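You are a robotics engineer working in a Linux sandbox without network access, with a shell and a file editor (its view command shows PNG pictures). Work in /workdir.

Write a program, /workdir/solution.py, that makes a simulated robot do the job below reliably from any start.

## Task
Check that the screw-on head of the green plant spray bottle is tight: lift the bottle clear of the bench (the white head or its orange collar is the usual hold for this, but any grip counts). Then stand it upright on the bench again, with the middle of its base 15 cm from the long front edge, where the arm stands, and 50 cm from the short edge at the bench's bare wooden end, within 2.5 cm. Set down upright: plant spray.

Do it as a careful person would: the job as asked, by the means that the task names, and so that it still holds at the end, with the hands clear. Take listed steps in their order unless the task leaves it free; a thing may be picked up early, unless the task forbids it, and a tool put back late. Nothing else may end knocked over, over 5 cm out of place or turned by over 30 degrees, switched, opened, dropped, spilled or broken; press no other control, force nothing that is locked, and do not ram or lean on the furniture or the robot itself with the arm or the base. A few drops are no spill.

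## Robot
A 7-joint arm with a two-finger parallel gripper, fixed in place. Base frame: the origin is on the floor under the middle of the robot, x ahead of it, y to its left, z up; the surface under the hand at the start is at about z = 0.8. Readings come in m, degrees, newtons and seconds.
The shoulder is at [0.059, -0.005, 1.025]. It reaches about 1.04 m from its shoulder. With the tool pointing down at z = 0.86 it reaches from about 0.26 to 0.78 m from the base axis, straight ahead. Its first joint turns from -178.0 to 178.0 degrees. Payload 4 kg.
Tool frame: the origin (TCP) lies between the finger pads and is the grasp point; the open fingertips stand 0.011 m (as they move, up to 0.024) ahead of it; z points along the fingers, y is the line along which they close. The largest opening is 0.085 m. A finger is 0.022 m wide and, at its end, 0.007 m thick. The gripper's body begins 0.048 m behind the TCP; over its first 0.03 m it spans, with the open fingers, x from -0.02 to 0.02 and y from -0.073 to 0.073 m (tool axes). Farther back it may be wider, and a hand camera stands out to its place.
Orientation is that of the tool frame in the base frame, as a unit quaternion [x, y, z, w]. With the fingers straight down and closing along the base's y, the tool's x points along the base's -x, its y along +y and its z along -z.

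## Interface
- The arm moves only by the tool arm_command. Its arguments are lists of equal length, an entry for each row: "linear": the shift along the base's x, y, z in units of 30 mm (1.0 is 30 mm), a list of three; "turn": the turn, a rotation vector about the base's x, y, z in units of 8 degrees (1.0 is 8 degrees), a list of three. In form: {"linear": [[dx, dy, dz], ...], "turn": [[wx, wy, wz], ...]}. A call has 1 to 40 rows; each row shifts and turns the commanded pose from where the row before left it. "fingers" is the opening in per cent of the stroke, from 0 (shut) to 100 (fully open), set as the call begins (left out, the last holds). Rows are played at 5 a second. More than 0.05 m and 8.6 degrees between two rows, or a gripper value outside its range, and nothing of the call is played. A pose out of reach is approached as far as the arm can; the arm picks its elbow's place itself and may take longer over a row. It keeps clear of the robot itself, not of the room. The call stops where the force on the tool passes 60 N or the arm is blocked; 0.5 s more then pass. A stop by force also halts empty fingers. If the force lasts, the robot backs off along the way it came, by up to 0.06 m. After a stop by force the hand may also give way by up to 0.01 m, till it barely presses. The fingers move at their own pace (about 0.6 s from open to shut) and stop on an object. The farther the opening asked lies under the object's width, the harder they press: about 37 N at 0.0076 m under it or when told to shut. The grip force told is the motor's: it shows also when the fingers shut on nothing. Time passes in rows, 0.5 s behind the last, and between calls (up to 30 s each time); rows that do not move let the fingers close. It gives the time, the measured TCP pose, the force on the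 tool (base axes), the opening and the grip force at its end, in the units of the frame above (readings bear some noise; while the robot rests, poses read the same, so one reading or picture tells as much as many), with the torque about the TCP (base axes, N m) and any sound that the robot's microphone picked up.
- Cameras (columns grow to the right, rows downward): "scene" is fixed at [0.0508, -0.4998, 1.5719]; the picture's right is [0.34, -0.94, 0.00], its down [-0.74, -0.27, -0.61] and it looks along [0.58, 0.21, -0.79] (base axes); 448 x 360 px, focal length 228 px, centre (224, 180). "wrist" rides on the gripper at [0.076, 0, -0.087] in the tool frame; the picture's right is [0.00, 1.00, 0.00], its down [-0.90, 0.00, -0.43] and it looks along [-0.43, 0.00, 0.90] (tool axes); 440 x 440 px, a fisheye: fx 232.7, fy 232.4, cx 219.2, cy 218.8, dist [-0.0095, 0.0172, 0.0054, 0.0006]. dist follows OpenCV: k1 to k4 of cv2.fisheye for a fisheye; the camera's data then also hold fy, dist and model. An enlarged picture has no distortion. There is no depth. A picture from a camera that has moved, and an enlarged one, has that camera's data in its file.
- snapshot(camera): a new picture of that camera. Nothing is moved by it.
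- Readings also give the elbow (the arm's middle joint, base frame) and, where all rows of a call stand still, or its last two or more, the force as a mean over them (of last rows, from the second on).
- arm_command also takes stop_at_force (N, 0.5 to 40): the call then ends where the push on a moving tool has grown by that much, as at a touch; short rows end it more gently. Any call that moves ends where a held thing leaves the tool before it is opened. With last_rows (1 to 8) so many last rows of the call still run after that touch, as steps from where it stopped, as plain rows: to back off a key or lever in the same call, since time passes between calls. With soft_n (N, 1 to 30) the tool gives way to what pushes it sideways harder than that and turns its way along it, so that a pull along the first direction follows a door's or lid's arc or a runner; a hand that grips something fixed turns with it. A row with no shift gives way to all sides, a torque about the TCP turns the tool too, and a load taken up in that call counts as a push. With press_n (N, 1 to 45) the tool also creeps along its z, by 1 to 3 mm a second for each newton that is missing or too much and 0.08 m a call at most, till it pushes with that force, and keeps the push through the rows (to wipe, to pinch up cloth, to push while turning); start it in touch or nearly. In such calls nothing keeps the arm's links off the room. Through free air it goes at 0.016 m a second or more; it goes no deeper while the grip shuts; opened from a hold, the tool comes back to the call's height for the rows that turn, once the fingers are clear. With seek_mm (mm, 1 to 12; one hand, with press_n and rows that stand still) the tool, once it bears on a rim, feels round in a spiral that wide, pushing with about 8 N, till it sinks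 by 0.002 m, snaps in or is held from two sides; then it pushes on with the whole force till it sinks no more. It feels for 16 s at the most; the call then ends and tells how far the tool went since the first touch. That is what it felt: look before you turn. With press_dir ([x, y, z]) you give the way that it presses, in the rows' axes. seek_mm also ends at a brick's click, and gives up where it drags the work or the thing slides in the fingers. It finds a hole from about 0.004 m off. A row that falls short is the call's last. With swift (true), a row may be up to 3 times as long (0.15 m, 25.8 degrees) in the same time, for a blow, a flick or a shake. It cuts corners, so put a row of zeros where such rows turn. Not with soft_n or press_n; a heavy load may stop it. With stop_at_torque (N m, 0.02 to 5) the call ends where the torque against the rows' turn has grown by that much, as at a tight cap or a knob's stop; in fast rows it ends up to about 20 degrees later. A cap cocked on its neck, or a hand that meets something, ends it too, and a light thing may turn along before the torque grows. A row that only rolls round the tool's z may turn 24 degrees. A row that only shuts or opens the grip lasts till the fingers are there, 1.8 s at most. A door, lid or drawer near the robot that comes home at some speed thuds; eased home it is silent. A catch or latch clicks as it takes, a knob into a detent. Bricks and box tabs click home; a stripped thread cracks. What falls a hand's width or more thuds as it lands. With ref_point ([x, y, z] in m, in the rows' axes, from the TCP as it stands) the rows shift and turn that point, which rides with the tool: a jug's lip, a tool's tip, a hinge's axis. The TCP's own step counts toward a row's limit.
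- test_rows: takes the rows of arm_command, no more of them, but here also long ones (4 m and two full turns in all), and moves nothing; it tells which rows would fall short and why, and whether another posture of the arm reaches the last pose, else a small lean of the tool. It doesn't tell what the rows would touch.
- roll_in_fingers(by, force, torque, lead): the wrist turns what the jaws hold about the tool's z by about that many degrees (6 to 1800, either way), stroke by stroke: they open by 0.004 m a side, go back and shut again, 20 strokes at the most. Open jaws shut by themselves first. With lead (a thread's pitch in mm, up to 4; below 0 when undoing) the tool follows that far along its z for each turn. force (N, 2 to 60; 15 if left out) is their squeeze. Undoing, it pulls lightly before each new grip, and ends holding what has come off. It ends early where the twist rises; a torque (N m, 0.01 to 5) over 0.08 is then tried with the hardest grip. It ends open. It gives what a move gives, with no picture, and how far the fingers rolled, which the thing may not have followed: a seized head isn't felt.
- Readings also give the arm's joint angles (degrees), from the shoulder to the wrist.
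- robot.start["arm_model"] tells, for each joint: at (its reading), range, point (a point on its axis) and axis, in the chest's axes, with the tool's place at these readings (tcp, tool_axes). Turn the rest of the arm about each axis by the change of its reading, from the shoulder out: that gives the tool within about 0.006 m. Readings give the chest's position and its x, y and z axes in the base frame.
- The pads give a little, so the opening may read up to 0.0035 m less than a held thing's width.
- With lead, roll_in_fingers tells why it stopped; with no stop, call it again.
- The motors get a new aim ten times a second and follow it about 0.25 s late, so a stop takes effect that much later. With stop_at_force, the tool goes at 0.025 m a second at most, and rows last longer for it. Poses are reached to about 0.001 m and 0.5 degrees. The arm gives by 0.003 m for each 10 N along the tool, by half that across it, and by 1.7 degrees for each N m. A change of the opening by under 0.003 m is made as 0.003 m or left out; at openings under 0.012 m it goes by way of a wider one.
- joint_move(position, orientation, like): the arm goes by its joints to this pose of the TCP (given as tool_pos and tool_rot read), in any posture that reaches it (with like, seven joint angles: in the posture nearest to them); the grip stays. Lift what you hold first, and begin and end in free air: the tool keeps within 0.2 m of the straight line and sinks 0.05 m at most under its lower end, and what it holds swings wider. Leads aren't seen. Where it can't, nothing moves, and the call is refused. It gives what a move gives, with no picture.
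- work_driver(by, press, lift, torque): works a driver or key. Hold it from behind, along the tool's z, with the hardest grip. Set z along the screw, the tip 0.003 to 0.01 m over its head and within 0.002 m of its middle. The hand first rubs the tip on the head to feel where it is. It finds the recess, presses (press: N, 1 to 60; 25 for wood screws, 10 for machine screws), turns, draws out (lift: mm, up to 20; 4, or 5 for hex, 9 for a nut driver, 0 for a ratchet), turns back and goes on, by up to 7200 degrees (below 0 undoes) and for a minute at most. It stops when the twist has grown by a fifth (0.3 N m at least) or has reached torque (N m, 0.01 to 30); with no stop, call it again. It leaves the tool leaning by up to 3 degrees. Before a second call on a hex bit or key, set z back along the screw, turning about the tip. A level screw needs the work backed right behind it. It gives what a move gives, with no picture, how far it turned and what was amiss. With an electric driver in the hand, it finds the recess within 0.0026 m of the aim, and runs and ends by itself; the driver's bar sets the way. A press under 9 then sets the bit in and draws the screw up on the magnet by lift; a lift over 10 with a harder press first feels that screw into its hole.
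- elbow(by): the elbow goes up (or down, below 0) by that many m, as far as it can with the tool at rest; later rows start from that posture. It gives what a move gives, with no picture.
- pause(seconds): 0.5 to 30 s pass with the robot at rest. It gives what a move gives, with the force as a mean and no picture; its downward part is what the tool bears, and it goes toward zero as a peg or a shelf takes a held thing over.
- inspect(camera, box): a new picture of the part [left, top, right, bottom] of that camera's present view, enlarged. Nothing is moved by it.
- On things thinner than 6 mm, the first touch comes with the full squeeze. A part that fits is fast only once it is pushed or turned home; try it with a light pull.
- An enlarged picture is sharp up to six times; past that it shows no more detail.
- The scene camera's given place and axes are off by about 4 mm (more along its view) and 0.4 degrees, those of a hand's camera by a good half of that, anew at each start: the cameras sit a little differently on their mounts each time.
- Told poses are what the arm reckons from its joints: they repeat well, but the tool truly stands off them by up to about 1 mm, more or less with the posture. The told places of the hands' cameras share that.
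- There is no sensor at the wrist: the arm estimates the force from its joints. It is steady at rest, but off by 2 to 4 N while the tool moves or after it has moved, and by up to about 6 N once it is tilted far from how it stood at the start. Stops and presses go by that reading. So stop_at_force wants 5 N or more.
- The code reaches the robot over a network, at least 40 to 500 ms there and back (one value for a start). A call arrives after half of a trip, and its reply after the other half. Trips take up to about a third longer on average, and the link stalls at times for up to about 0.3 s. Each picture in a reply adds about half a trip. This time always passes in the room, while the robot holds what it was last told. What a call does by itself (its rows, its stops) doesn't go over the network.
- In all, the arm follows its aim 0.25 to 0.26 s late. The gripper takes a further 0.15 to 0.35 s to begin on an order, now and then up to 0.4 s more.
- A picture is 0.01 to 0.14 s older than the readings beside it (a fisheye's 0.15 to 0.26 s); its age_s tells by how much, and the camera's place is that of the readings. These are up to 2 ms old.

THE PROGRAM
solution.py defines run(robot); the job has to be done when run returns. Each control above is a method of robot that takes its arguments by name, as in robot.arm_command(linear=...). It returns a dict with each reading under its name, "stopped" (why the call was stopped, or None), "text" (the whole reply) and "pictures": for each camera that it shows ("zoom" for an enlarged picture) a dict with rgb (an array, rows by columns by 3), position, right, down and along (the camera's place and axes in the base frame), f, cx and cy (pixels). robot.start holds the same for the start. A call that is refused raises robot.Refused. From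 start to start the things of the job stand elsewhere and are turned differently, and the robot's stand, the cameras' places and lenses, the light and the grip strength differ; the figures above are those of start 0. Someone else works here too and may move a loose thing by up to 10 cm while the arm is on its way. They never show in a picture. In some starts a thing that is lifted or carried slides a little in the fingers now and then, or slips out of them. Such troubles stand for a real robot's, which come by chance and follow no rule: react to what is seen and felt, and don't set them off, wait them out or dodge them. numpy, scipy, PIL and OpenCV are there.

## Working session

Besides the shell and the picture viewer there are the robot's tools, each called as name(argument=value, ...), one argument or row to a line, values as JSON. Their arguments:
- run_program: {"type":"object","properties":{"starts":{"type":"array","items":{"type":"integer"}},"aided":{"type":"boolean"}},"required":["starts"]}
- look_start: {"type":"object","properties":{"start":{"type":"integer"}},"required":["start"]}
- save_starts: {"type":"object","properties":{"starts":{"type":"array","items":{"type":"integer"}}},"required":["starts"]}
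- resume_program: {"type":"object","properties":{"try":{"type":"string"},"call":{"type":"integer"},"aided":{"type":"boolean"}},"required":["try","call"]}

Start 0 reads:
time_s: 0.0
tool_pos: [0.4737, -0.2661, 1.0464]
tool_rot: [0.0, 1.0, 0.0, 0.001]
wrist_force: [0.0, 0.0, 0.0]
wrist_torque: [0.0, 0.0, 0.0]
width: 0.0851
gripper_force: 0.0
joint angles: [-14.5, 26.8, 30.4, 74.3, -13.4, 82.3, -136.0]
elbow: [0.2451, -0.0541, 1.399]
chest position: [-0.0, -0.0001, 1.0248]
chest axes: [[1.0, -0.0002, 0.0], [0.0002, 1.0, 0.0], [0.0, 0.0, 1.0]]
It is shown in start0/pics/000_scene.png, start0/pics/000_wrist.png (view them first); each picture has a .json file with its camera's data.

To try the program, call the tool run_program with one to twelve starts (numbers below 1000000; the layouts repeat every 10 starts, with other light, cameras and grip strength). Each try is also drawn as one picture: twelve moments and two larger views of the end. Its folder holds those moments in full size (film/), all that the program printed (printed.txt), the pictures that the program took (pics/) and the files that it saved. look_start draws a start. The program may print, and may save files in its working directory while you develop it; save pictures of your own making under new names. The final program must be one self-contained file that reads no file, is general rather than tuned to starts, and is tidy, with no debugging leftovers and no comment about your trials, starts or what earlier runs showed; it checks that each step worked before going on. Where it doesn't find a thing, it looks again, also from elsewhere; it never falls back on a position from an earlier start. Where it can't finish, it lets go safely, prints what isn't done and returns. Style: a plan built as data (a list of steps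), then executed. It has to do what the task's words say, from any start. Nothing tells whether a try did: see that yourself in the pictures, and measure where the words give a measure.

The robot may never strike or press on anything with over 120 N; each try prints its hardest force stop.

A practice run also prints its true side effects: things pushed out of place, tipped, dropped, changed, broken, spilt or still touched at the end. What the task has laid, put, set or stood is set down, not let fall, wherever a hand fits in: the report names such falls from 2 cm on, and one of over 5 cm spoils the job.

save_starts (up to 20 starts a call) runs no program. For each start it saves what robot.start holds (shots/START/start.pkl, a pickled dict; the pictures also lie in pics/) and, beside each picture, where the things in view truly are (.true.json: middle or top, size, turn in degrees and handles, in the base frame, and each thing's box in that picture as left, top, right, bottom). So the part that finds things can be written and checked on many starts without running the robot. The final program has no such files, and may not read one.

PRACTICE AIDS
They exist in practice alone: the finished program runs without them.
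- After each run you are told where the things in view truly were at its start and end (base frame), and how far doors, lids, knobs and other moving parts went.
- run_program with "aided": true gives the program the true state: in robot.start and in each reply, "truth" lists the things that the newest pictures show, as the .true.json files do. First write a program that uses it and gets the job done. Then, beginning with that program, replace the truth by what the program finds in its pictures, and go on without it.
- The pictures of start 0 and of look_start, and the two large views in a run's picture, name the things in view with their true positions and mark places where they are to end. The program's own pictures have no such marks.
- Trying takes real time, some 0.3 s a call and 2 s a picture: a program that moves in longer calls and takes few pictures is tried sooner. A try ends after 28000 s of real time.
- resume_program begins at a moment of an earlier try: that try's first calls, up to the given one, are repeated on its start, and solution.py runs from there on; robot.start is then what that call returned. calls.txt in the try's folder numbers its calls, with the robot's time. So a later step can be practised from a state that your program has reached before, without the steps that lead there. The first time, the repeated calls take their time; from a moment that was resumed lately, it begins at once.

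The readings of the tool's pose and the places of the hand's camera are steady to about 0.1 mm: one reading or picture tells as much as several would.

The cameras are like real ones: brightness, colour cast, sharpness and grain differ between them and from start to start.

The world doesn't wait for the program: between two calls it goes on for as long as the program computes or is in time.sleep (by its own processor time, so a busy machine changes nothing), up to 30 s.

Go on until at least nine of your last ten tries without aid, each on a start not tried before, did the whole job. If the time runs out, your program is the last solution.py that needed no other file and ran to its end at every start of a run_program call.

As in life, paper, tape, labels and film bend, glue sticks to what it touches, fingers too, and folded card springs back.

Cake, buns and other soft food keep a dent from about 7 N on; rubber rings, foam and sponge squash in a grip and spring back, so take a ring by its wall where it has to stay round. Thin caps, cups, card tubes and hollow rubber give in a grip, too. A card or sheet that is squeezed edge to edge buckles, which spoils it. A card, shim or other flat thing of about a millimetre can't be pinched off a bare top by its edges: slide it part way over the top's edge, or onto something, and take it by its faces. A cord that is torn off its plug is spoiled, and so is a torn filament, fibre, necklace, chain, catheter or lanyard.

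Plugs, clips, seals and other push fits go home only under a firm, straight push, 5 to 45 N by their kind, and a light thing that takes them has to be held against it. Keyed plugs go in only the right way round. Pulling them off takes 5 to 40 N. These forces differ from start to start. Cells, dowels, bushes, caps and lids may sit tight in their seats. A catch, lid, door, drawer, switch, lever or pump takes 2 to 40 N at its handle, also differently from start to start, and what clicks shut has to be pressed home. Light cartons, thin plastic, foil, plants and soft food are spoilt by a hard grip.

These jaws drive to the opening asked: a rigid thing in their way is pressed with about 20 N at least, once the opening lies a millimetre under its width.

```bash
cd /workdir; ls -laR . | head -50; cat start0/pics/*.json
```

```text
.:
total 16
drwxr-xr-x  4 agent agent 4096 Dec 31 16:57 .
drwxr-xr-x 22 root  root  4096 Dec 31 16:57 ..
drwxr-xr-x  2 agent agent 4096 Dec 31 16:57 pics
drwxr-xr-x  3 agent agent 4096 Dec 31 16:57 start0

./pics:
total 8
drwxr-xr-x 2 agent agent 4096 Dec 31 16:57 .
drwxr-xr-x 4 agent agent 4096 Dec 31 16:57 ..

./start0:
total 12
drwxr-xr-x 3 agent agent 4096 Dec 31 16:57 .
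drwxr-xr-x 4 agent agent 4096 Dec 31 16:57 ..
drwxr-xr-x 2 agent agent 4096 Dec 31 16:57 pics

./start0/pics:
total 488
drwxr-xr-x 2 agent agent   4096 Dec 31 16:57 .
drwxr-xr-x 3 agent agent   4096 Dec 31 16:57 ..
-rw-r--r-- 1 agent agent    199 Jan  1  1970 000_scene.json
-rw-r--r-- 1 agent agent 241817 Jan  1  1970 000_scene.png
-rw-r--r-- 1 agent agent    272 Jan  1  1970 000_wrist.json
-rw-r--r-- 1 agent agent 236652 Jan  1  1970 000_wrist.png
{"position": [0.0508, -0.4998, 1.5719], "right": [0.3427, -0.9395, 0.0], "down": [-0.7418, -0.2706, -0.6136], "along": [0.5765, 0.2103, -0.7896], "f": 228.0, "cx": 224.0, "cy": 180.0, "age_s": 0.039}{"position": [0.398, -0.2662, 1.1338], "right": [0.001, 1.0, -0.0011], "down": [0.9018, -0.0004, 0.4321], "along": [0.4321, -0.0014, -0.9018], "f": 232.7, "cx": 219.2, "cy": 218.8, "fy": 232.4, "dist": [-0.0095, 0.0172, 0.0054, 0.0006], "model": "fisheye", "age_s": 0.178}
```

View /workdir/start0/pics/000_scene.png

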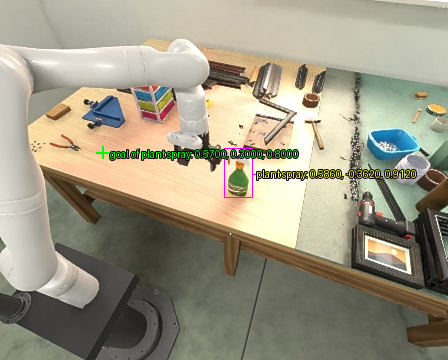

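View /workdir/start0/pics/000_wrist.png

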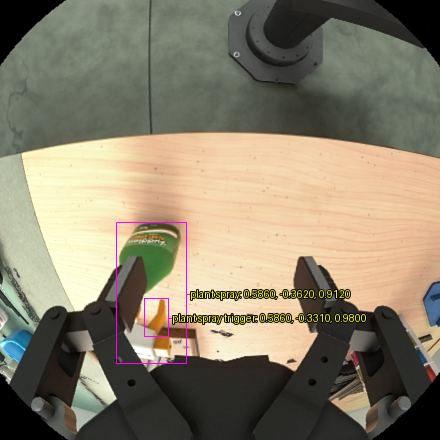

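save_starts(
  starts=[0,1,2,3,4,5,6,7,8,9,10,11,12,13,14,15,16,17,18,19],
)

```text
shots/0: start.pkl, pics/000_scene.true.json, pics/000_wrist.true.json
shots/1: start.pkl, pics/000_scene.true.json, pics/000_wrist.true.json
shots/2: start.pkl, pics/000_scene.true.json, pics/000_wrist.true.json
shots/3: start.pkl, pics/000_scene.true.json, pics/000_wrist.true.json
shots/4: start.pkl, pics/000_scene.true.json, pics/000_wrist.true.json
shots/5: start.pkl, pics/000_scene.true.json, pics/000_wrist.true.json
shots/6: start.pkl, pics/000_scene.true.json, pics/000_wrist.true.json
shots/7: start.pkl, pics/000_scene.true.json, pics/000_wrist.true.json
shots/8: start.pkl, pics/000_scene.true.json, pics/000_wrist.true.json
shots/9: start.pkl, pics/000_scene.true.json, pics/000_wrist.true.json
shots/10: start.pkl, pics/000_scene.true.json, pics/000_wrist.true.json
shots/11: start.pkl, pics/000_scene.true.json, pics/000_wrist.true.json
shots/12: start.pkl, pics/000_scene.true.json, pics/000_wrist.true.json
shots/13: start.pkl, pics/000_scene.true.json, pics/000_wrist.true.json
shots/14: start.pkl, pics/000_scene.true.json, pics/000_wrist.true.json
shots/15: start.pkl, pics/000_scene.true.json, pics/000_wrist.true.json
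shots/16: start.pkl, pics/000_scene.true.json, pics/000_wrist.true.json
shots/17: start.pkl, pics/000_scene.true.json, pics/000_wrist.true.json
shots/18: start.pkl, pics/000_scene.true.json, pics/000_wrist.true.json
shots/19: start.pkl, pics/000_scene.true.json, pics/000_wrist.true.json
```

```bash
cd /workdir; ls -R shots/0; cat shots/0/pics/*.true.json; python3 -c "
import pickle,pprint
d=pickle.load(open('shots/0/start.pkl','rb'))
for k,v in d.items():
    if k=='pictures':
        for c,p in v.items(): print(c,{a:(b if a!='rgb' else b.shape) for a,b in p.items()})
    else: print(k,v)
"; nproc; free -g; python3 -c "import cv2,scipy,numpy,sys;print(cv2.__version__,scipy.__version__,numpy.__version__,sys.version)"; pip list 2>/dev/null
```

```text
shots/0:
pics
start.pkl

shots/0/pics:
000_scene.json
000_scene.png
000_scene.true.json
000_wrist.json
000_wrist.png
000_wrist.true.json
{"time_s": 0.0, "things": [{"name": "plant spray", "centre": [0.586, -0.362, 0.912], "size": [0.099, 0.052, 0.225], "yaw": -90.0, "tilt": 0, "foot_top_z": [0.8, 1.025], "box": [224, 148, 252, 197]}, {"name": "bench front", "top": [0.545, -0.24, 0.8], "size": [1.1, 0.24], "yaw": -90.0}, {"name": "plant spray trigger", "centre": [0.586, -0.331, 0.98], "handles": [[0.586, -0.324, 0.975]], "moves": "turns", "axis": [-1.0, 0.0, 0.0], "pivot": [0.586, -0.335, 1.003], "now": -0.0, "shut_open": [0.0, 20.0]}]}{"time_s": 0.0, "things": [{"name": "plant spray", "centre": [0.586, -0.362, 0.912], "size": [0.099, 0.052, 0.225], "yaw": -90.0, "tilt": 0, "foot_top_z": [0.8, 1.025], "box": [116, 222, 186, 363]}, {"name": "bench front", "top": [0.545, -0.24, 0.8], "size": [1.1, 0.24], "yaw": -90.0}, {"name": "plant spray trigger", "centre": [0.586, -0.331, 0.98], "handles": [[0.586, -0.324, 0.975]], "moves":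 "turns", "axis": [-1.0, 0.0, 0.0], "pivot": [0.586, -0.335, 1.003], "now": -0.0, "shut_open": [0.0, 20.0], "box": [144, 298, 168, 336]}]}stopped None
text time_s: 0.0
tool_pos: [0.4737, -0.2661, 1.0464]
tool_rot: [0.0, 1.0, 0.0, 0.001]
wrist_force: [0.0, 0.0, 0.0]
wrist_torque: [0.0, 0.0, 0.0]
width: 0.0851
gripper_force: 0.0
joint angles: [-14.5, 26.8, 30.4, 74.3, -13.4, 82.3, -136.0]
elbow: [0.2451, -0.0541, 1.399]
chest position: [-0.0, -0.0001, 1.0248]
chest axes: [[1.0, -0.0002, 0.0], [0.0002, 1.0, 0.0], [0.0, 0.0, 1.0]]
time_s 0.0
tool_pos [0.4737, -0.2661, 1.0464]
tool_rot [0.0, 1.0, 0.0, 0.001]
wrist_force [0.0, 0.0, 0.0]
wrist_torque [0.0, 0.0, 0.0]
width 0.0851
gripper_force 0.0
joint angles [-14.5, 26.8, 30.4, 74.3, -13.4, 82.3, -136.0]
elbow [0.2451, -0.0541, 1.399]
chest position [-0.0, -0.0001, 1.0248]
chest axes [[1.0, -0.0002, 0.0], [0.0002, 1.0, 0.0], [0.0, 0.0, 1.0]]
scene {'position': array([ 0.0508, -0.4998,  1.5719]), 'right': array([ 0.3427, -0.9395,  0.    ]), 'down': array([-0.7418, -0.2706, -0.6136]), 'along': array([ 0.5765,  0.2103, -0.7896]), 'f': 228.0, 'cx': 224.0, 'cy': 180.0, 'age_s': 0.039, 'rgb': (360, 448, 3)}
wrist {'position': array([ 0.398 , -0.2662,  1.1338]), 'right': array([ 0.001 ,  1.    , -0.0011]), 'down': array([ 9.018e-01, -4.000e-04,  4.321e-01]), 'along': array([ 0.4321, -0.0014, -0.9018]), 'f': 232.7, 'cx': 219.2, 'cy': 218.8, 'fy': 232.4, 'dist': array([-0.0095,  0.0172,  0.0054,  0.0006]), 'model': 'fisheye', 'age_s': 0.178, 'rgb': (440, 440, 3)}
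arm_model {'at': [-14.52, 26.77, 30.44, 74.34, -13.39, 82.28, -135.96], 'range': [[-175.0, 175.0], [-126.0, 126.0], [-175.0, 175.0], [2.0, 145.0], [-175.0, 175.0], [-117.0, 117.0], [-175.0, 175.0]], 'point': [[0.06, 0.0, -0.1284], [0.0586, -0.0052, 0.0], [0.1488, -0.0351, 0.1878], [0.2447, -0.0543, 0.3742], [0.3974, -0.1932, 0.3451], [0.4731, -0.266, 0.331], [0.4735, -0.2659, 0.1635]], 'axis': [[0.0, 0.0, 1.0], [0.2507, 0.9681, 0.0], [-0.436, 0.1129, -0.8929], [0.6541, 0.7212, -0.2282], [-0.7129, 0.6885, 0.1329], [0.6949, 0.7192, 0.0015], [-0.0021, -0.0001, 1.0]], 'slides': [False, False, False, False, False, False, False], 'tcp': [0.4738, -0.2659, 0.0215], 'tool_axes': [[-1.0, -0.0003, -0.0021], [-0.0003, 1.0, 0.0001], [0.0021, 0.0001, -1.0]]}
2
               total        used        free      shared  buff/cache   available
Mem:               3           0           3           0           0           3
Swap:              0           0           0
4.12.0 1.16.1 2.3.5 3.13.15 (main, Aug  5 2026, 12:25:43) [GCC 15.3.0]
```

```bash
cd /workdir; mkdir -p mine; python3 -c "
import pickle,numpy as np,cv2,json
for cam in ['scene','wrist']:
  for k in range(2):
    ims=[]
    for s in range(10*k,10*k+10):
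        d=pickle.load(open(f'shots/{s}/start.pkl','rb'))
        im=d['pictures'][cam]['rgb'][:,:,::-1].copy()
        cv2.putText(im,str(s),(5,20),0,0.7,(0,0,255),2)
        ims.append(im)
    ims+= [ims[0]*0]*2
    cv2.imwrite(f'mine/{cam}{k}.png',np.vstack([np.hstack(ims[i*4:i*4+4]) for i in range(3)]))
for s in range(20):
    d=pickle.load(open(f'shots/{s}/start.pkl','rb'))
    print(s,d['tool_pos'],d['tool_rot'],d['pictures']['scene']['position'],d['pictures']['scene']['f'])
    print('   ',open(f'shots/{s}/pics/000_scene.true.json').read())
"
```

```text
0 [0.4737, -0.2661, 1.0464] [0.0, 1.0, 0.0, 0.001] [ 0.0508 -0.4998  1.5719] 228.0
    {"time_s": 0.0, "things": [{"name": "plant spray", "centre": [0.586, -0.362, 0.912], "size": [0.099, 0.052, 0.225], "yaw": -90.0, "tilt": 0, "foot_top_z": [0.8, 1.025], "box": [224, 148, 252, 197]}, {"name": "bench front", "top": [0.545, -0.24, 0.8], "size": [1.1, 0.24], "yaw": -90.0}, {"name": "plant spray trigger", "centre": [0.586, -0.331, 0.98], "handles": [[0.586, -0.324, 0.975]], "moves": "turns", "axis": [-1.0, 0.0, 0.0], "pivot": [0.586, -0.335, 1.003], "now": -0.0, "shut_open": [0.0, 20.0]}]}
1 [0.4599, 0.0037, 1.1168] [-0.001, 1.0, 0.002, 0.002] [0.0503 0.6491 1.4121] 195.3
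    {"time_s": 0.0, "things": [{"name": "plant spray", "centre": [0.549, -0.254, 0.912], "size": [0.099, 0.052, 0.225], "yaw": -90.0, "tilt": 0, "foot_top_z": [0.8, 1.025], "box": [200, 109, 214, 150]}, {"name": "plant spray trigger", "centre": [0.549, -0.223, 0.98], "handles": [[0.549, -0.216, 0.975]], "moves": "turns", "axis": [-1.0, 0.0, 0.0], "pivot": [0.549, -0.227, 1.003], "now": -0.0, "shut_open": [0.0, 20.0]}]}
2 [0.4344, -0.1497, 1.1142] [0.001, 1.0, 0.0, -0.001] [0.0503 0.499  1.4121] 194.8
    {"time_s": 0.0, "things": [{"name": "plant spray", "centre": [0.468, -0.087, 0.912], "size": [0.099, 0.052, 0.225], "yaw": -90.0, "tilt": 0, "foot_top_z": [0.8, 1.025], "box": [172, 151, 194, 200]}, {"name": "bench front", "top": [0.545, -0.29, 0.8], "size": [1.1, 0.24], "yaw": -90.0}, {"name": "plant spray trigger", "centre": [0.468, -0.056, 0.98], "handles": [[0.468, -0.049, 0.975]], "moves": "turns", "axis": [-1.0, 0.0, 0.0], "pivot": [0.468, -0.06, 1.003], "now": -0.0, "shut_open": [0.0, 20.0], "box": [176, 163, 180, 173]}]}
3 [0.5053, 0.139, 1.1067] [0.001, 1.0, 0.0, 0.0] [ 0.2207 -0.6491  1.4124] 223.8
    {"time_s": 0.0, "things": [{"name": "plant spray", "centre": [0.617, -0.225, 0.912], "size": [0.099, 0.052, 0.225], "yaw": -90.0, "tilt": 0, "foot_top_z": [0.8, 1.025], "box": [242, 217, 267, 290]}, {"name": "bench front", "top": [0.545, -0.29, 0.8], "size": [1.1, 0.24], "yaw": -90.0}, {"name": "plant spray trigger", "centre": [0.617, -0.194, 0.98], "handles": [[0.617, -0.187, 0.975]], "moves": "turns", "axis": [-1.0, 0.0, 0.0], "pivot": [0.617, -0.198, 1.003], "now": -0.0, "shut_open": [0.0, 20.0], "box": [245, 228, 249, 238]}, {"name": "front clamp screw", "centre": [0.708, 0.41, 0.823], "handles": [[0.703, 0.41, 0.823]], "moves": "turns", "axis": [1.0, 0.0, 0.0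], "pivot": [0.703, 0.41, 0.823], "now": 0.0, "shut_open": [0.0, 1440.0]}]}
4 [0.5091, -0.1901, 1.0493] [0.0, 1.0, 0.0, 0.0] [ 0.0505 -0.6491  1.4121] 208.3
    {"time_s": 0.0, "things": [{"name": "plant spray", "centre": [0.632, -0.292, 0.912], "size": [0.099, 0.052, 0.225], "yaw": -90.0, "tilt": 0, "foot_top_z": [0.8, 1.025], "box": [299, 165, 332, 226]}, {"name": "bench front", "top": [0.595, -0.34, 0.8], "size": [1.1, 0.24], "yaw": -90.0}, {"name": "plant spray trigger", "centre": [0.632, -0.261, 0.98], "handles": [[0.632, -0.254, 0.975]], "moves": "turns", "axis": [-1.0, 0.0, 0.0], "pivot": [0.632, -0.265, 1.003], "now": -0.0, "shut_open": [0.0, 20.0], "box": [307, 173, 313, 183]}]}
5 [0.275, 0.2565, 1.1349] [0.001, 1.0, 0.0, 0.0] [ 0.2206 -0.6491  1.4124] 183.3
    {"time_s": 0.0, "things": [{"name": "plant spray", "centre": [0.694, -0.131, 0.912], "size": [0.099, 0.052, 0.225], "yaw": -90.0, "tilt": 0, "foot_top_z": [0.8, 1.025], "box": [242, 186, 260, 237]}, {"name": "bench front", "top": [0.645, -0.29, 0.8], "size": [1.1, 0.24], "yaw": -90.0}]}
6 [0.407, -0.3166, 1.1096] [0.001, 1.0, 0.0, 0.0] [0.2209 0.6494 1.5723] 173.1
    {"time_s": 0.0, "things": [{"name": "plant spray", "centre": [0.711, -0.083, 0.912], "size": [0.099, 0.052, 0.225], "yaw": -90.0, "tilt": 0, "foot_top_z": [0.8, 1.025], "box": [268, 193, 284, 227]}, {"name": "bench front", "top": [0.645, -0.29, 0.8], "size": [1.1, 0.24], "yaw": -90.0}]}
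7 [0.4858, 0.2429, 1.0526] [0.001, 1.0, 0.0, 0.001] [ 0.2206 -0.4999  1.5719] 153.5
    {"time_s": 0.0, "things": [{"name": "plant spray", "centre": [0.691, 0.079, 0.912], "size": [0.099, 0.052, 0.225], "yaw": -90.0, "tilt": 0, "foot_top_z": [0.8, 1.025], "box": [106, 148, 145, 180]}, {"name": "bench front", "top": [0.595, -0.24, 0.8], "size": [1.1, 0.24], "yaw": -90.0}, {"name": "plant spray trigger", "centre": [0.691, 0.11, 0.98], "handles": [[0.691, 0.117, 0.975]], "moves": "turns", "axis": [-1.0, 0.0, 0.0], "pivot": [0.691, 0.106, 1.003], "now": -0.0, "shut_open": [0.0, 20.0]}, {"name": "front clamp screw", "centre": [0.758, 0.46, 0.823], "handles": [[0.753, 0.46, 0.823]], "moves": "turns", "axis": [1.0, 0.0, 0.0], "pivot": [0.753, 0.46, 0.823], "now": 0.0, "shut_open": [0.0, 1440.0], "box": [78, 154, 87, 164]}, {"name": "flat-nose pliers", "centre": [0.643, 0.56, 0.807], "size": [0.164, 0.039, 0.015], "yaw": -90.0, "tilt": 1, "foot_top_z": [0.799, 0.814]}]}
8 [0.459, -0.0311, 1.07] [0.0, 1.0, 0.001, 0.002] [0.2201 0.4993 1.4119] 183.1
    {"time_s": 0.0, "things": [{"name": "plant spray", "centre": [0.638, -0.178, 0.912], "size": [0.099, 0.052, 0.225], "yaw": -90.0, "tilt": 0, "foot_top_z": [0.8, 1.025], "box": [136, 95, 164, 145]}, {"name": "bench front", "top": [0.595, -0.29, 0.8], "size": [1.1, 0.24], "yaw": -90.0}, {"name": "plant spray trigger", "centre": [0.638, -0.147, 0.98], "handles": [[0.638, -0.14, 0.975]], "moves": "turns", "axis": [-1.0, 0.0, 0.0], "pivot": [0.638, -0.151, 1.003], "now": -0.0, "shut_open": [0.0, 20.0], "box": [140, 108, 146, 118]}]}
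9 [0.2996, 0.2275, 1.1309] [0.001, 1.0, 0.0, 0.0] [ 0.0508 -0.4993  1.4123] 221.3
    {"time_s": 0.0, "things": [{"name": "plant spray", "centre": [0.495, -0.324, 0.912], "size": [0.099, 0.052, 0.225], "yaw": -90.0, "tilt": 0, "foot_top_z": [0.8, 1.025], "box": [254, 212, 289, 284]}, {"name": "bench front", "top": [0.595, -0.29, 0.8], "size": [1.1, 0.24], "yaw": -90.0}]}
10 [0.3506, -0.2972, 1.1144] [0.0, 1.0, 0.0, 0.0] [ 0.0505 -0.4993  1.572 ] 150.1
    {"time_s": 0.0, "things": [{"name": "plant spray", "centre": [0.586, -0.362, 0.912], "size": [0.099, 0.052, 0.225], "yaw": -90.0, "tilt": 0, "foot_top_z": [0.8, 1.025], "box": [277, 181, 304, 218]}, {"name": "bench front", "top": [0.545, -0.24, 0.8], "size": [1.1, 0.24], "yaw": -90.0}, {"name": "plant spray trigger", "centre": [0.586, -0.331, 0.98], "handles": [[0.586, -0.324, 0.975]], "moves": "turns", "axis": [-1.0, 0.0, 0.0], "pivot": [0.586, -0.335, 1.003], "now": -0.0, "shut_open": [0.0, 20.0]}]}
11 [0.46, -0.0061, 1.1117] [0.001, 1.0, 0.0, 0.0] [ 0.2204 -0.6494  1.5719] 217.1
    {"time_s": 0.0, "things": [{"name": "plant spray", "centre": [0.549, -0.254, 0.912], "size": [0.099, 0.052, 0.225], "yaw": -90.0, "tilt": 0, "foot_top_z": [0.8, 1.025], "box": [233, 153, 253, 206]}, {"name": "bench front", "top": [0.595, -0.29, 0.8], "size": [1.1, 0.24], "yaw": -90.0}, {"name": "plant spray trigger", "centre": [0.549, -0.223, 0.98], "handles": [[0.549, -0.216, 0.975]], "moves": "turns", "axis": [-1.0, 0.0, 0.0], "pivot": [0.549, -0.227, 1.003], "now": -0.0, "shut_open": [0.0, 20.0]}]}
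12 [0.4957, -0.2239, 1.0621] [0.001, 1.0, -0.001, 0.001] [0.2208 0.6494 1.5722] 214.5
    {"time_s": 0.0, "things": [{"name": "plant spray", "centre": [0.468, -0.087, 0.912], "size": [0.099, 0.052, 0.225], "yaw": -90.0, "tilt": 0, "foot_top_z": [0.8, 1.025], "box": [319, 196, 349, 242]}, {"name": "bench front", "top": [0.545, -0.29, 0.8], "size": [1.1, 0.24], "yaw": -90.0}, {"name": "plant spray trigger", "centre": [0.468, -0.056, 0.98], "handles": [[0.468, -0.049, 0.975]], "moves": "turns", "axis": [-1.0, 0.0, 0.0], "pivot": [0.468, -0.06, 1.003], "now": -0.0, "shut_open": [0.0, 20.0], "box": [330, 208, 337, 217]}]}
13 [0.3038, -0.2218, 1.1241] [0.001, 1.0, 0.0, -0.001] [0.0521 0.4987 1.4118] 180.3
    {"time_s": 0.0, "things": [{"name": "plant spray", "centre": [0.617, -0.225, 0.912], "size": [0.099, 0.052, 0.225], "yaw": -90.0, "tilt": 0, "foot_top_z": [0.8, 1.025], "box": [274, 177, 292, 216]}, {"name": "bench front", "top": [0.545, -0.29, 0.8], "size": [1.1, 0.24], "yaw": -90.0}, {"name": "plant spray trigger", "centre": [0.617, -0.194, 0.98], "handles": [[0.617, -0.187, 0.975]], "moves": "turns", "axis": [-1.0, 0.0, 0.0], "pivot": [0.617, -0.198, 1.003], "now": -0.0, "shut_open": [0.0, 20.0]}]}
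14 [0.4152, -0.1227, 1.0873] [0.0, 1.0, 0.0, 0.0] [ 0.0509 -0.4996  1.4122] 189.6
    {"time_s": 0.0, "things": [{"name": "plant spray", "centre": [0.632, -0.292, 0.912], "size": [0.099, 0.052, 0.225], "yaw": -90.0, "tilt": 0, "foot_top_z": [0.8, 1.025], "box": [218, 182, 242, 233]}, {"name": "bench front", "top": [0.595, -0.34, 0.8], "size": [1.1, 0.24], "yaw": -90.0}, {"name": "plant spray trigger", "centre": [0.632, -0.261, 0.98], "handles": [[0.632, -0.254, 0.975]], "moves": "turns", "axis": [-1.0, 0.0, 0.0], "pivot": [0.632, -0.265, 1.003], "now": -0.0, "shut_open": [0.0, 20.0]}]}
15 [0.4541, -0.0738, 1.0816] [-0.001, 1.0, 0.0, 0.0] [ 0.0507 -0.6496  1.412 ] 187.4
    {"time_s": 0.0, "things": [{"name": "plant spray", "centre": [0.694, -0.131, 0.912], "size": [0.099, 0.052, 0.225], "yaw": -90.0, "tilt": 0, "foot_top_z": [0.8, 1.025], "box": [175, 108, 199, 154]}, {"name": "bench front", "top": [0.645, -0.29, 0.8], "size": [1.1, 0.24], "yaw": -90.0}, {"name": "plant spray trigger", "centre": [0.694, -0.1, 0.98], "handles": [[0.694, -0.093, 0.975]], "moves": "turns", "axis": [-1.0, 0.0, 0.0], "pivot": [0.694, -0.104, 1.003], "now": -0.0, "shut_open": [0.0, 20.0]}]}
16 [0.295, 0.3467, 1.0774] [0.001, 1.0, 0.001, 0.0] [ 0.0507 -0.4992  1.4123] 201.8
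    {"time_s": 0.0, "things": [{"name": "plant spray", "centre": [0.711, -0.083, 0.912], "size": [0.099, 0.052, 0.225], "yaw": -90.0, "tilt": 0, "foot_top_z": [0.8, 1.025], "box": [260, 162, 282, 212]}, {"name": "bench front", "top": [0.645, -0.29, 0.8], "size": [1.1, 0.24], "yaw": -90.0}, {"name": "flat-nose pliers", "centre": [0.652, 0.401, 0.807], "size": [0.164, 0.039, 0.015], "yaw": -90.0, "tilt": 1, "foot_top_z": [0.799, 0.814], "box": [186, 169, 206, 179]}]}
17 [0.422, 0.0346, 1.0908] [-0.001, 1.0, -0.002, 0.002] [ 0.2203 -0.4995  1.5718] 212.4
    {"time_s": 0.0, "things": [{"name": "plant spray", "centre": [0.691, 0.079, 0.912], "size": [0.099, 0.052, 0.225], "yaw": -90.0, "tilt": 0, "foot_top_z": [0.8, 1.025], "box": [217, 63, 236, 118]}, {"name": "bench front", "top": [0.595, -0.24, 0.8], "size": [1.1, 0.24], "yaw": -90.0}, {"name": "plant spray trigger", "centre": [0.691, 0.11, 0.98], "handles": [[0.691, 0.117, 0.975]], "moves": "turns", "axis": [-1.0, 0.0, 0.0], "pivot": [0.691, 0.106, 1.003], "now": -0.0, "shut_open": [0.0, 20.0]}]}
18 [0.4871, -0.1171, 1.0789] [0.0, 1.0, 0.0, 0.0] [ 0.0509 -0.6495  1.4122] 168.1
    {"time_s": 0.0, "things": [{"name": "plant spray", "centre": [0.638, -0.178, 0.912], "size": [0.099, 0.052, 0.225], "yaw": -90.0, "tilt": 0, "foot_top_z": [0.8, 1.025], "box": [199, 154, 217, 195]}, {"name": "bench front", "top": [0.595, -0.29, 0.8], "size": [1.1, 0.24], "yaw": -90.0}, {"name": "plant spray trigger", "centre": [0.638, -0.147, 0.98], "handles": [[0.638, -0.14, 0.975]], "moves": "turns", "axis": [-1.0, 0.0, 0.0], "pivot": [0.638, -0.151, 1.003], "now": -0.0, "shut_open": [0.0, 20.0]}]}
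19 [0.4295, -0.3032, 1.0573] [0.0, 1.0, -0.001, 0.001] [ 0.0503 -0.4994  1.5719] 185.2
    {"time_s": 0.0, "things": [{"name": "plant spray", "centre": [0.495, -0.324, 0.912], "size": [0.099, 0.052, 0.225], "yaw": -90.0, "tilt": 0, "foot_top_z": [0.8, 1.025], "box": [291, 186, 328, 231]}, {"name": "bench front", "top": [0.595, -0.29, 0.8], "size": [1.1, 0.24], "yaw": -90.0}, {"name": "plant spray trigger", "centre": [0.495, -0.293, 0.98], "handles": [[0.495, -0.286, 0.975]], "moves": "turns", "axis": [-1.0, 0.0, 0.0], "pivot": [0.495, -0.297, 1.003], "now": -0.0, "shut_open": [0.0, 20.0]}]}
```

View /workdir/mine/scene0.png

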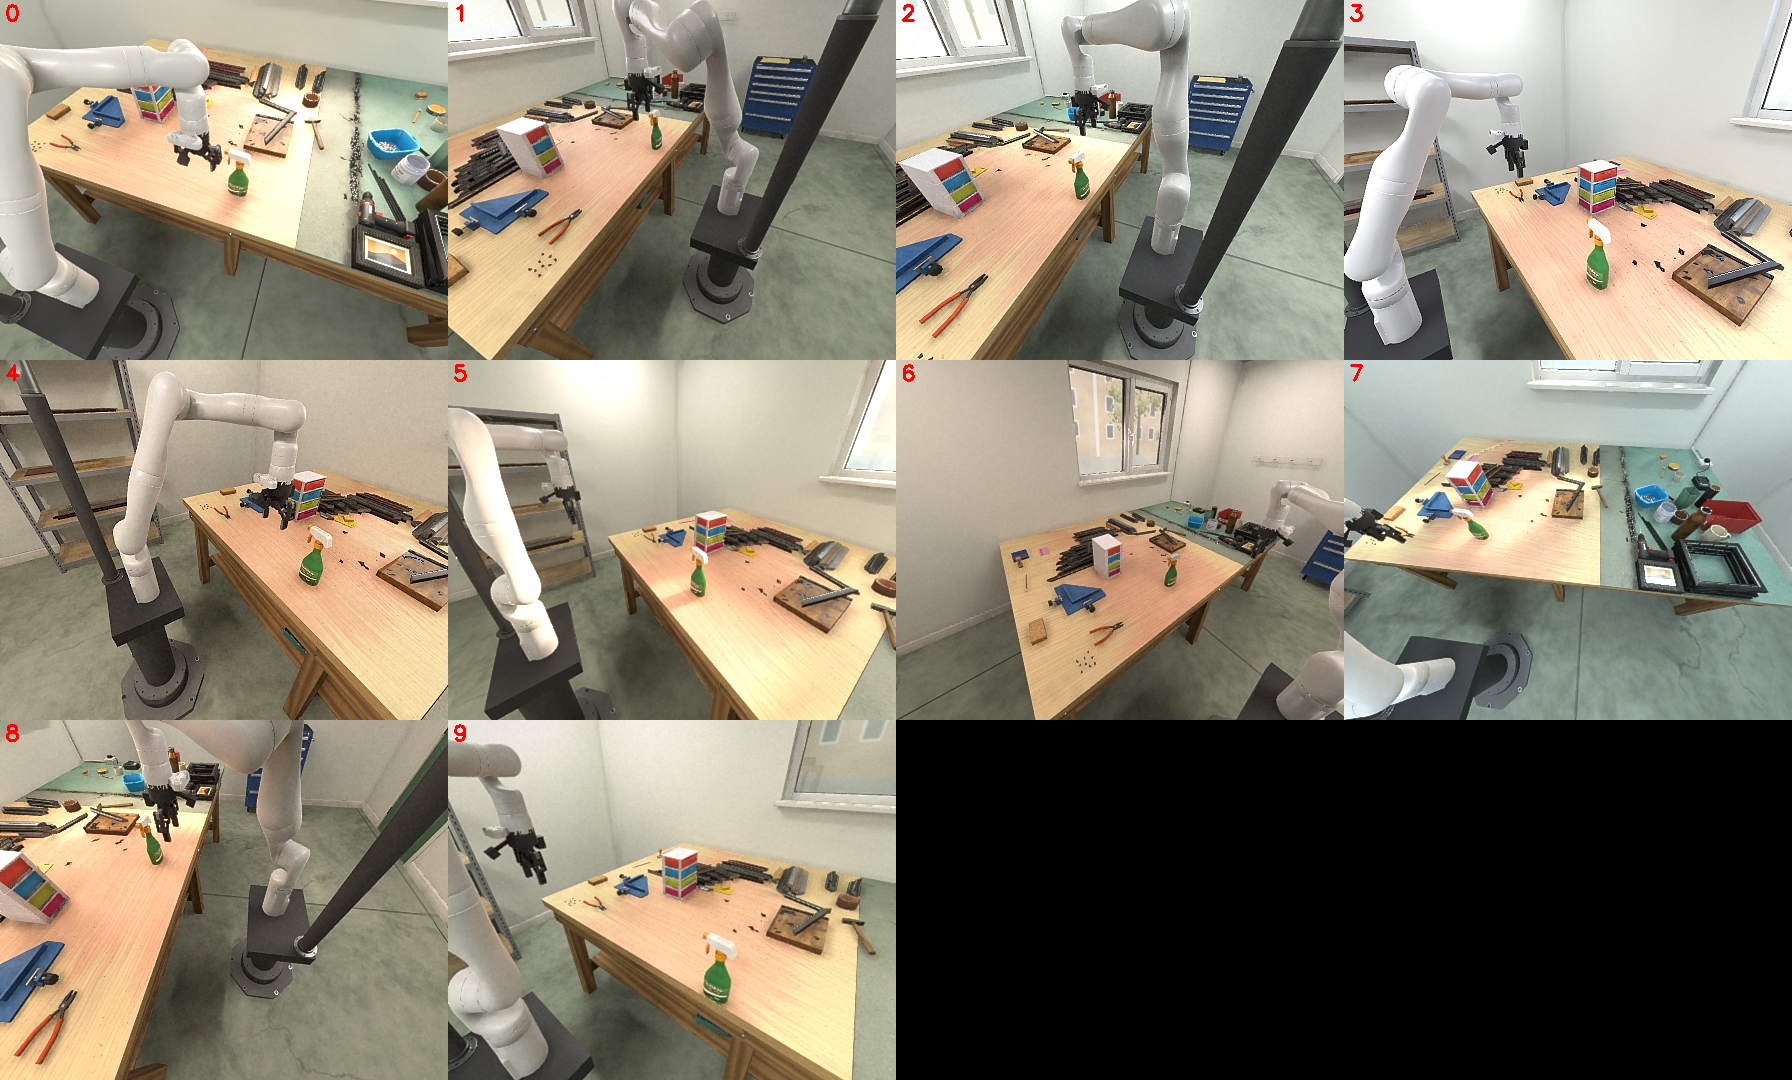

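View /workdir/mine/wrist0.png

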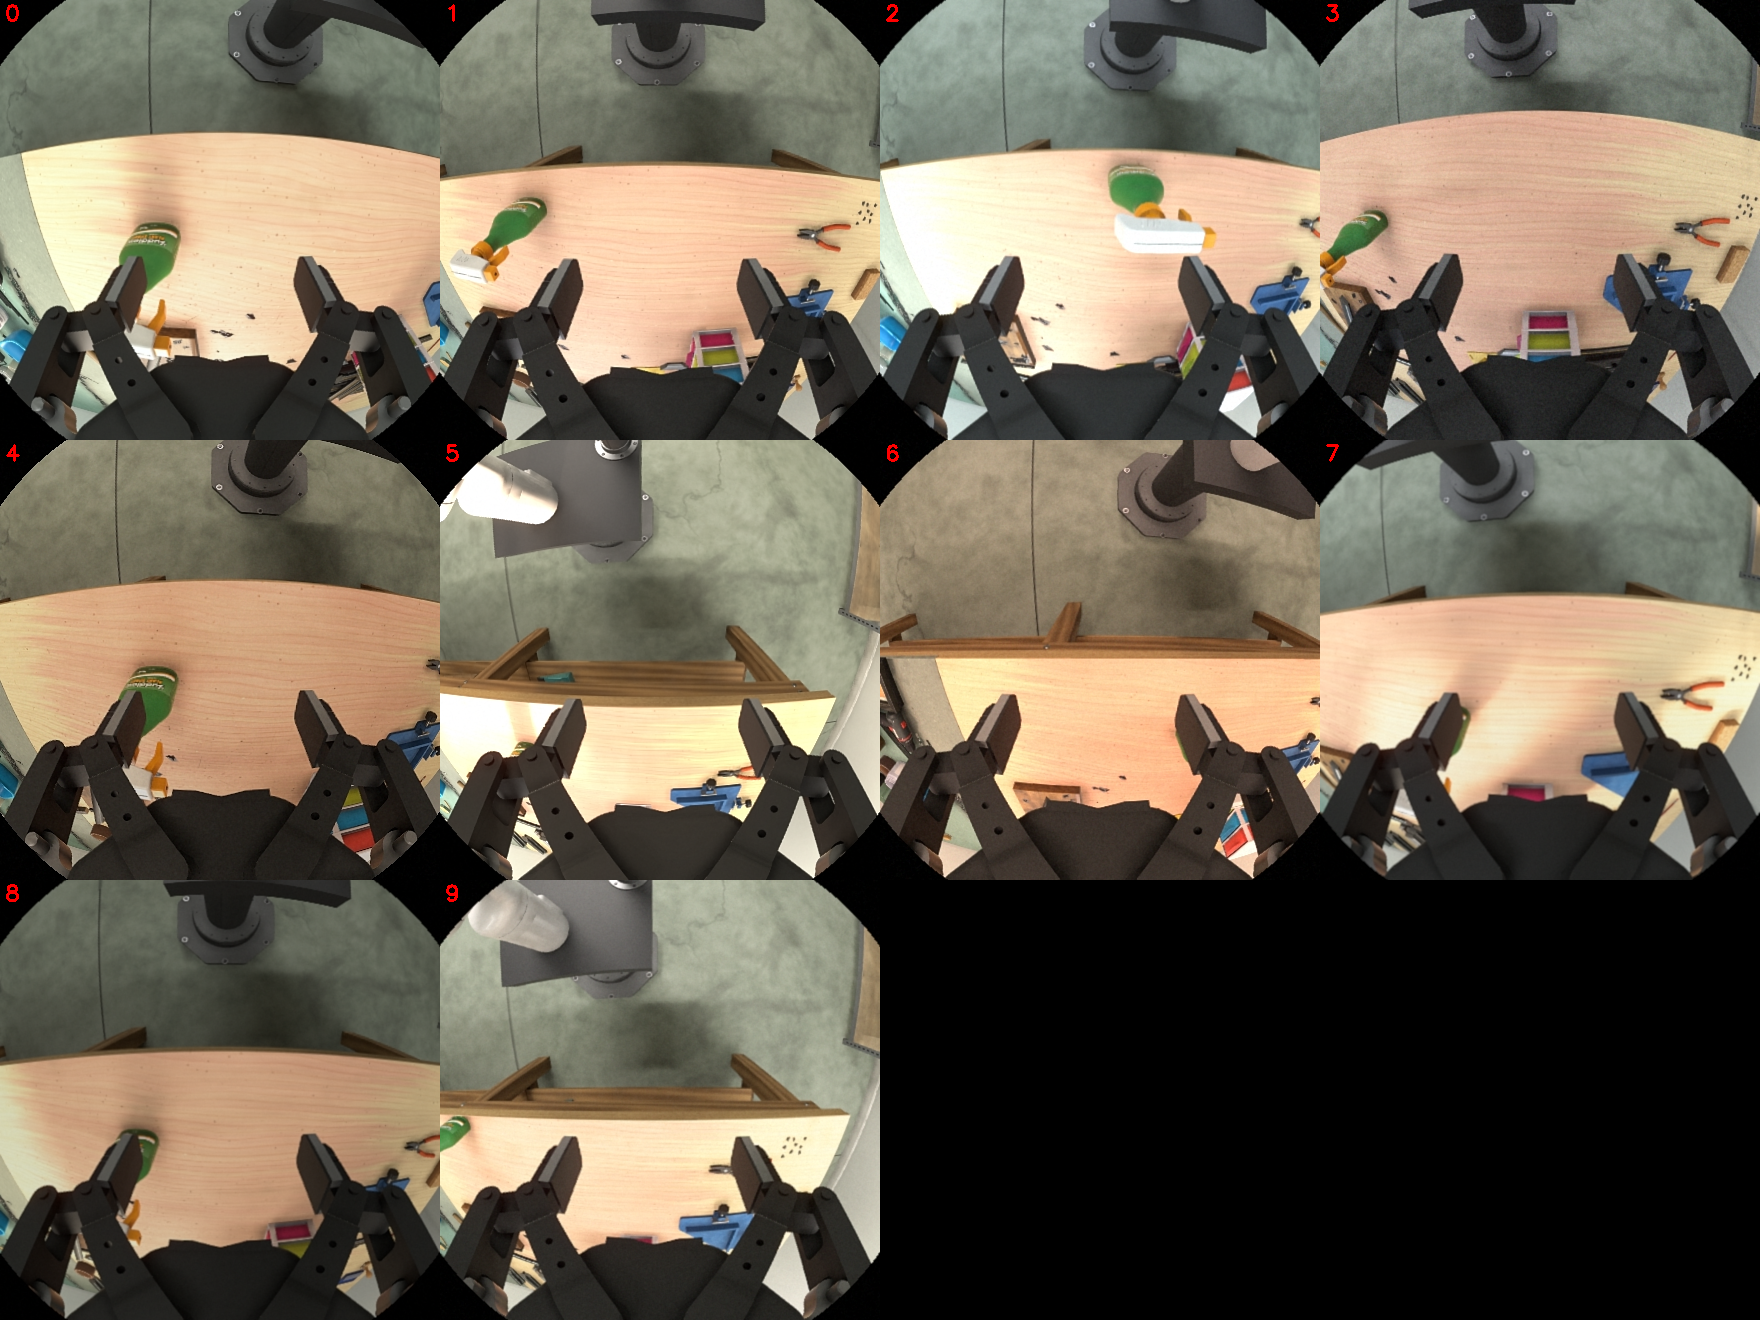

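View /workdir/mine/scene1.png

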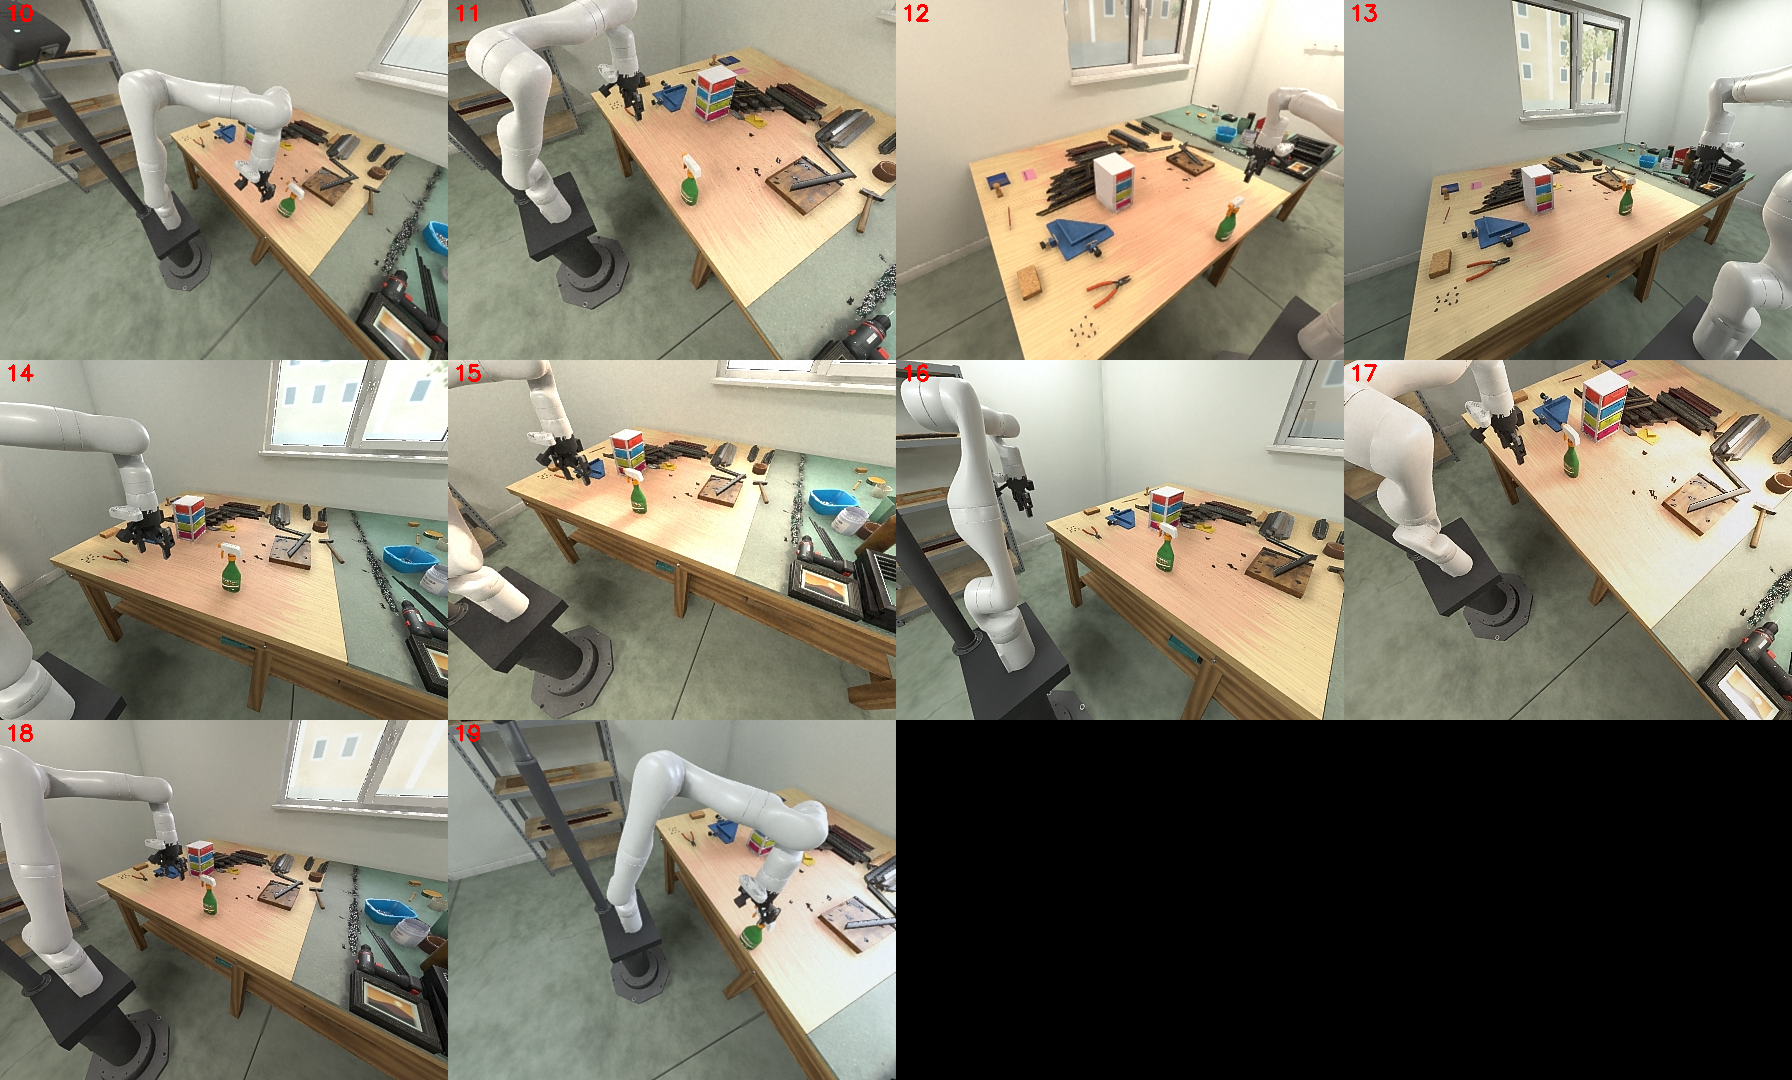

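look_start(
  start=5,
)

```text
time_s: 0.0
tool_pos: [0.275, 0.2565, 1.1349]
tool_rot: [0.001, 1.0, 0.0, 0.0]
wrist_force: [0.0, 0.0, 0.0]
wrist_torque: [0.0, 0.0, 0.0]
width: 0.0853
gripper_force: 0.1
joint angles: [49.1, 2.8, -0.8, 87.3, 0.0, 89.9, 130.1]
elbow: [0.0771, 0.0121, 1.4451]
chest position: [0.0, 0.0001, 1.0248]
chest axes: [[1.0, -0.0002, 0.0], [0.0002, 1.0, 0.0], [0.0, 0.0, 1.0]]
pictures: runs/002_start5/pics/000_scene.png, runs/002_start5/pics/000_wrist.png
```

look_start(
  start=2,
)

```text
time_s: 0.0
tool_pos: [0.4344, -0.1497, 1.1142]
tool_rot: [0.001, 1.0, 0.0, -0.001]
wrist_force: [0.0, 0.0, 0.0]
wrist_torque: [0.0, 0.0, 0.0]
width: 0.0851
gripper_force: 0.0
joint angles: [1.3, 12.8, 30.5, 80.7, -6.4, 88.3, -151.3]
elbow: [0.1559, -0.004, 1.4341]
chest position: [-0.0002, -0.0001, 1.0246]
chest axes: [[1.0, -0.0002, 0.0], [0.0002, 1.0, 0.0], [0.0, 0.0, 1.0]]
pictures: runs/003_start2/pics/000_scene.png, runs/003_start2/pics/000_wrist.png
```

look_start(
  start=7,
)

```text
time_s: 0.0
tool_pos: [0.4858, 0.2429, 1.0526]
tool_rot: [0.001, 1.0, 0.0, 0.001]
wrist_force: [0.0, 0.0, 0.0]
wrist_torque: [0.0, 0.0, 0.0]
width: 0.0852
gripper_force: 0.1
joint angles: [12.5, 28.0, -29.0, 72.1, 13.3, 83.2, 139.6]
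elbow: [0.2511, 0.0361, 1.3981]
chest position: [0.0001, -0.0, 1.0248]
chest axes: [[1.0, -0.0002, 0.0], [0.0002, 1.0, 0.0], [0.0, 0.0, 1.0]]
pictures: runs/004_start7/pics/000_scene.png, runs/004_start7/pics/000_wrist.png
```

View /workdir/runs/002_start5/pics/000_scene.png

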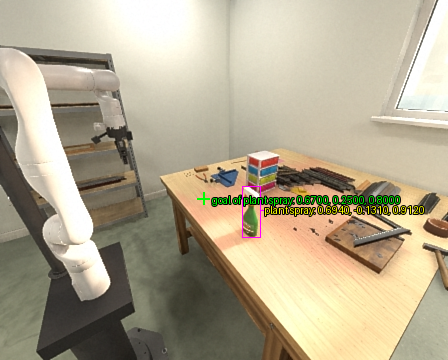

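View /workdir/runs/003_start2/pics/000_scene.png

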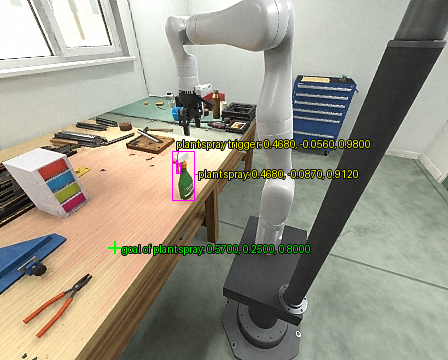

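View /workdir/runs/004_start7/pics/000_scene.png

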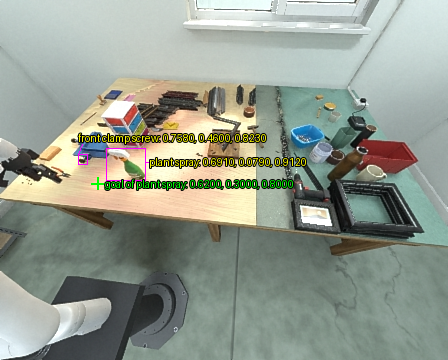

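```bash
cd /workdir; cat > solution.py <<'EOF'
import numpy as np, pickle, time
from scipy.spatial.transform import Rotation as Rot

def tool_R(yaw=0., pitch=0.):
    # fingers down, closing along y; pitch tips the fingers forward; yaw about z
    return Rot.from_euler('z',yaw,degrees=True)*Rot.from_euler('y',-pitch,degrees=True)*Rot.from_quat([0,1,0,0])

def run(robot):
    st={'r':robot.start}
    log=[]
    def go(p,R,**kw):
        r=st['r']
        d=np.array(p)-r['tool_pos']; w=(R*Rot.from_quat(r['tool_rot']).inv()).as_rotvec(degrees=True)
        n=int(max(1,np.ceil(np.linalg.norm(d)/0.035),np.ceil(np.linalg.norm(w)/7.5)))
        r=robot.arm_command(linear=[list(d/n/0.03)]*n+[[0,0,0]]*2,turn=[list(w/n/8)]*n+[[0,0,0]]*2,**kw)
        st['r']=r
        print('GO',np.round(p,3),r['text'],list(r['pictures']))
        log.append(r)
        return r
    th={t['name']:t for t in robot.start['truth']} if isinstance(robot.start['truth'],list) else robot.start['truth']
    print(th)
    c=np.array(th['plant spray']['centre'])
    p=np.array(robot.start['tool_pos'])
    go([p[0],p[1],1.2],tool_R())
    go([0.5,0.0,1.25],tool_R(0,15))
    go([0.55,0.45,1.2],tool_R(0,0))
    go([c[0]-0.05,c[1],1.2],tool_R(0,0))
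    go([c[0],c[1],1.12],tool_R(0,0))
    go([c[0],c[1],1.12],tool_R(90,0))
    go([c[0],c[1],1.06],tool_R(90,0))
    go([c[0],c[1],1.12],tool_R(90,0))
    go([c[0]-0.15,c[1],1.12],tool_R(0,30))
    r=go([c[0]-0.17,c[1],1.0],tool_R(0,70))
    z=robot.inspect(camera='wrist',box=[140,120,300,280]); log.append(z); print(z['text'],z.keys(),{k:{a:b for a,b in v.items() if a!='rgb'} for k,v in z['pictures'].items()})
    z=robot.snapshot(camera='wrist'); log.append(z); print(z['text'],z.keys())
    z=robot.inspect(camera='scene',box=[200,135,270,205]); log.append(z)
    go([c[0]-0.15,c[1],1.15],tool_R(0,30))
    pickle.dump(log,open('log.pkl','wb'))
EOF
```

```text
(no output)
```

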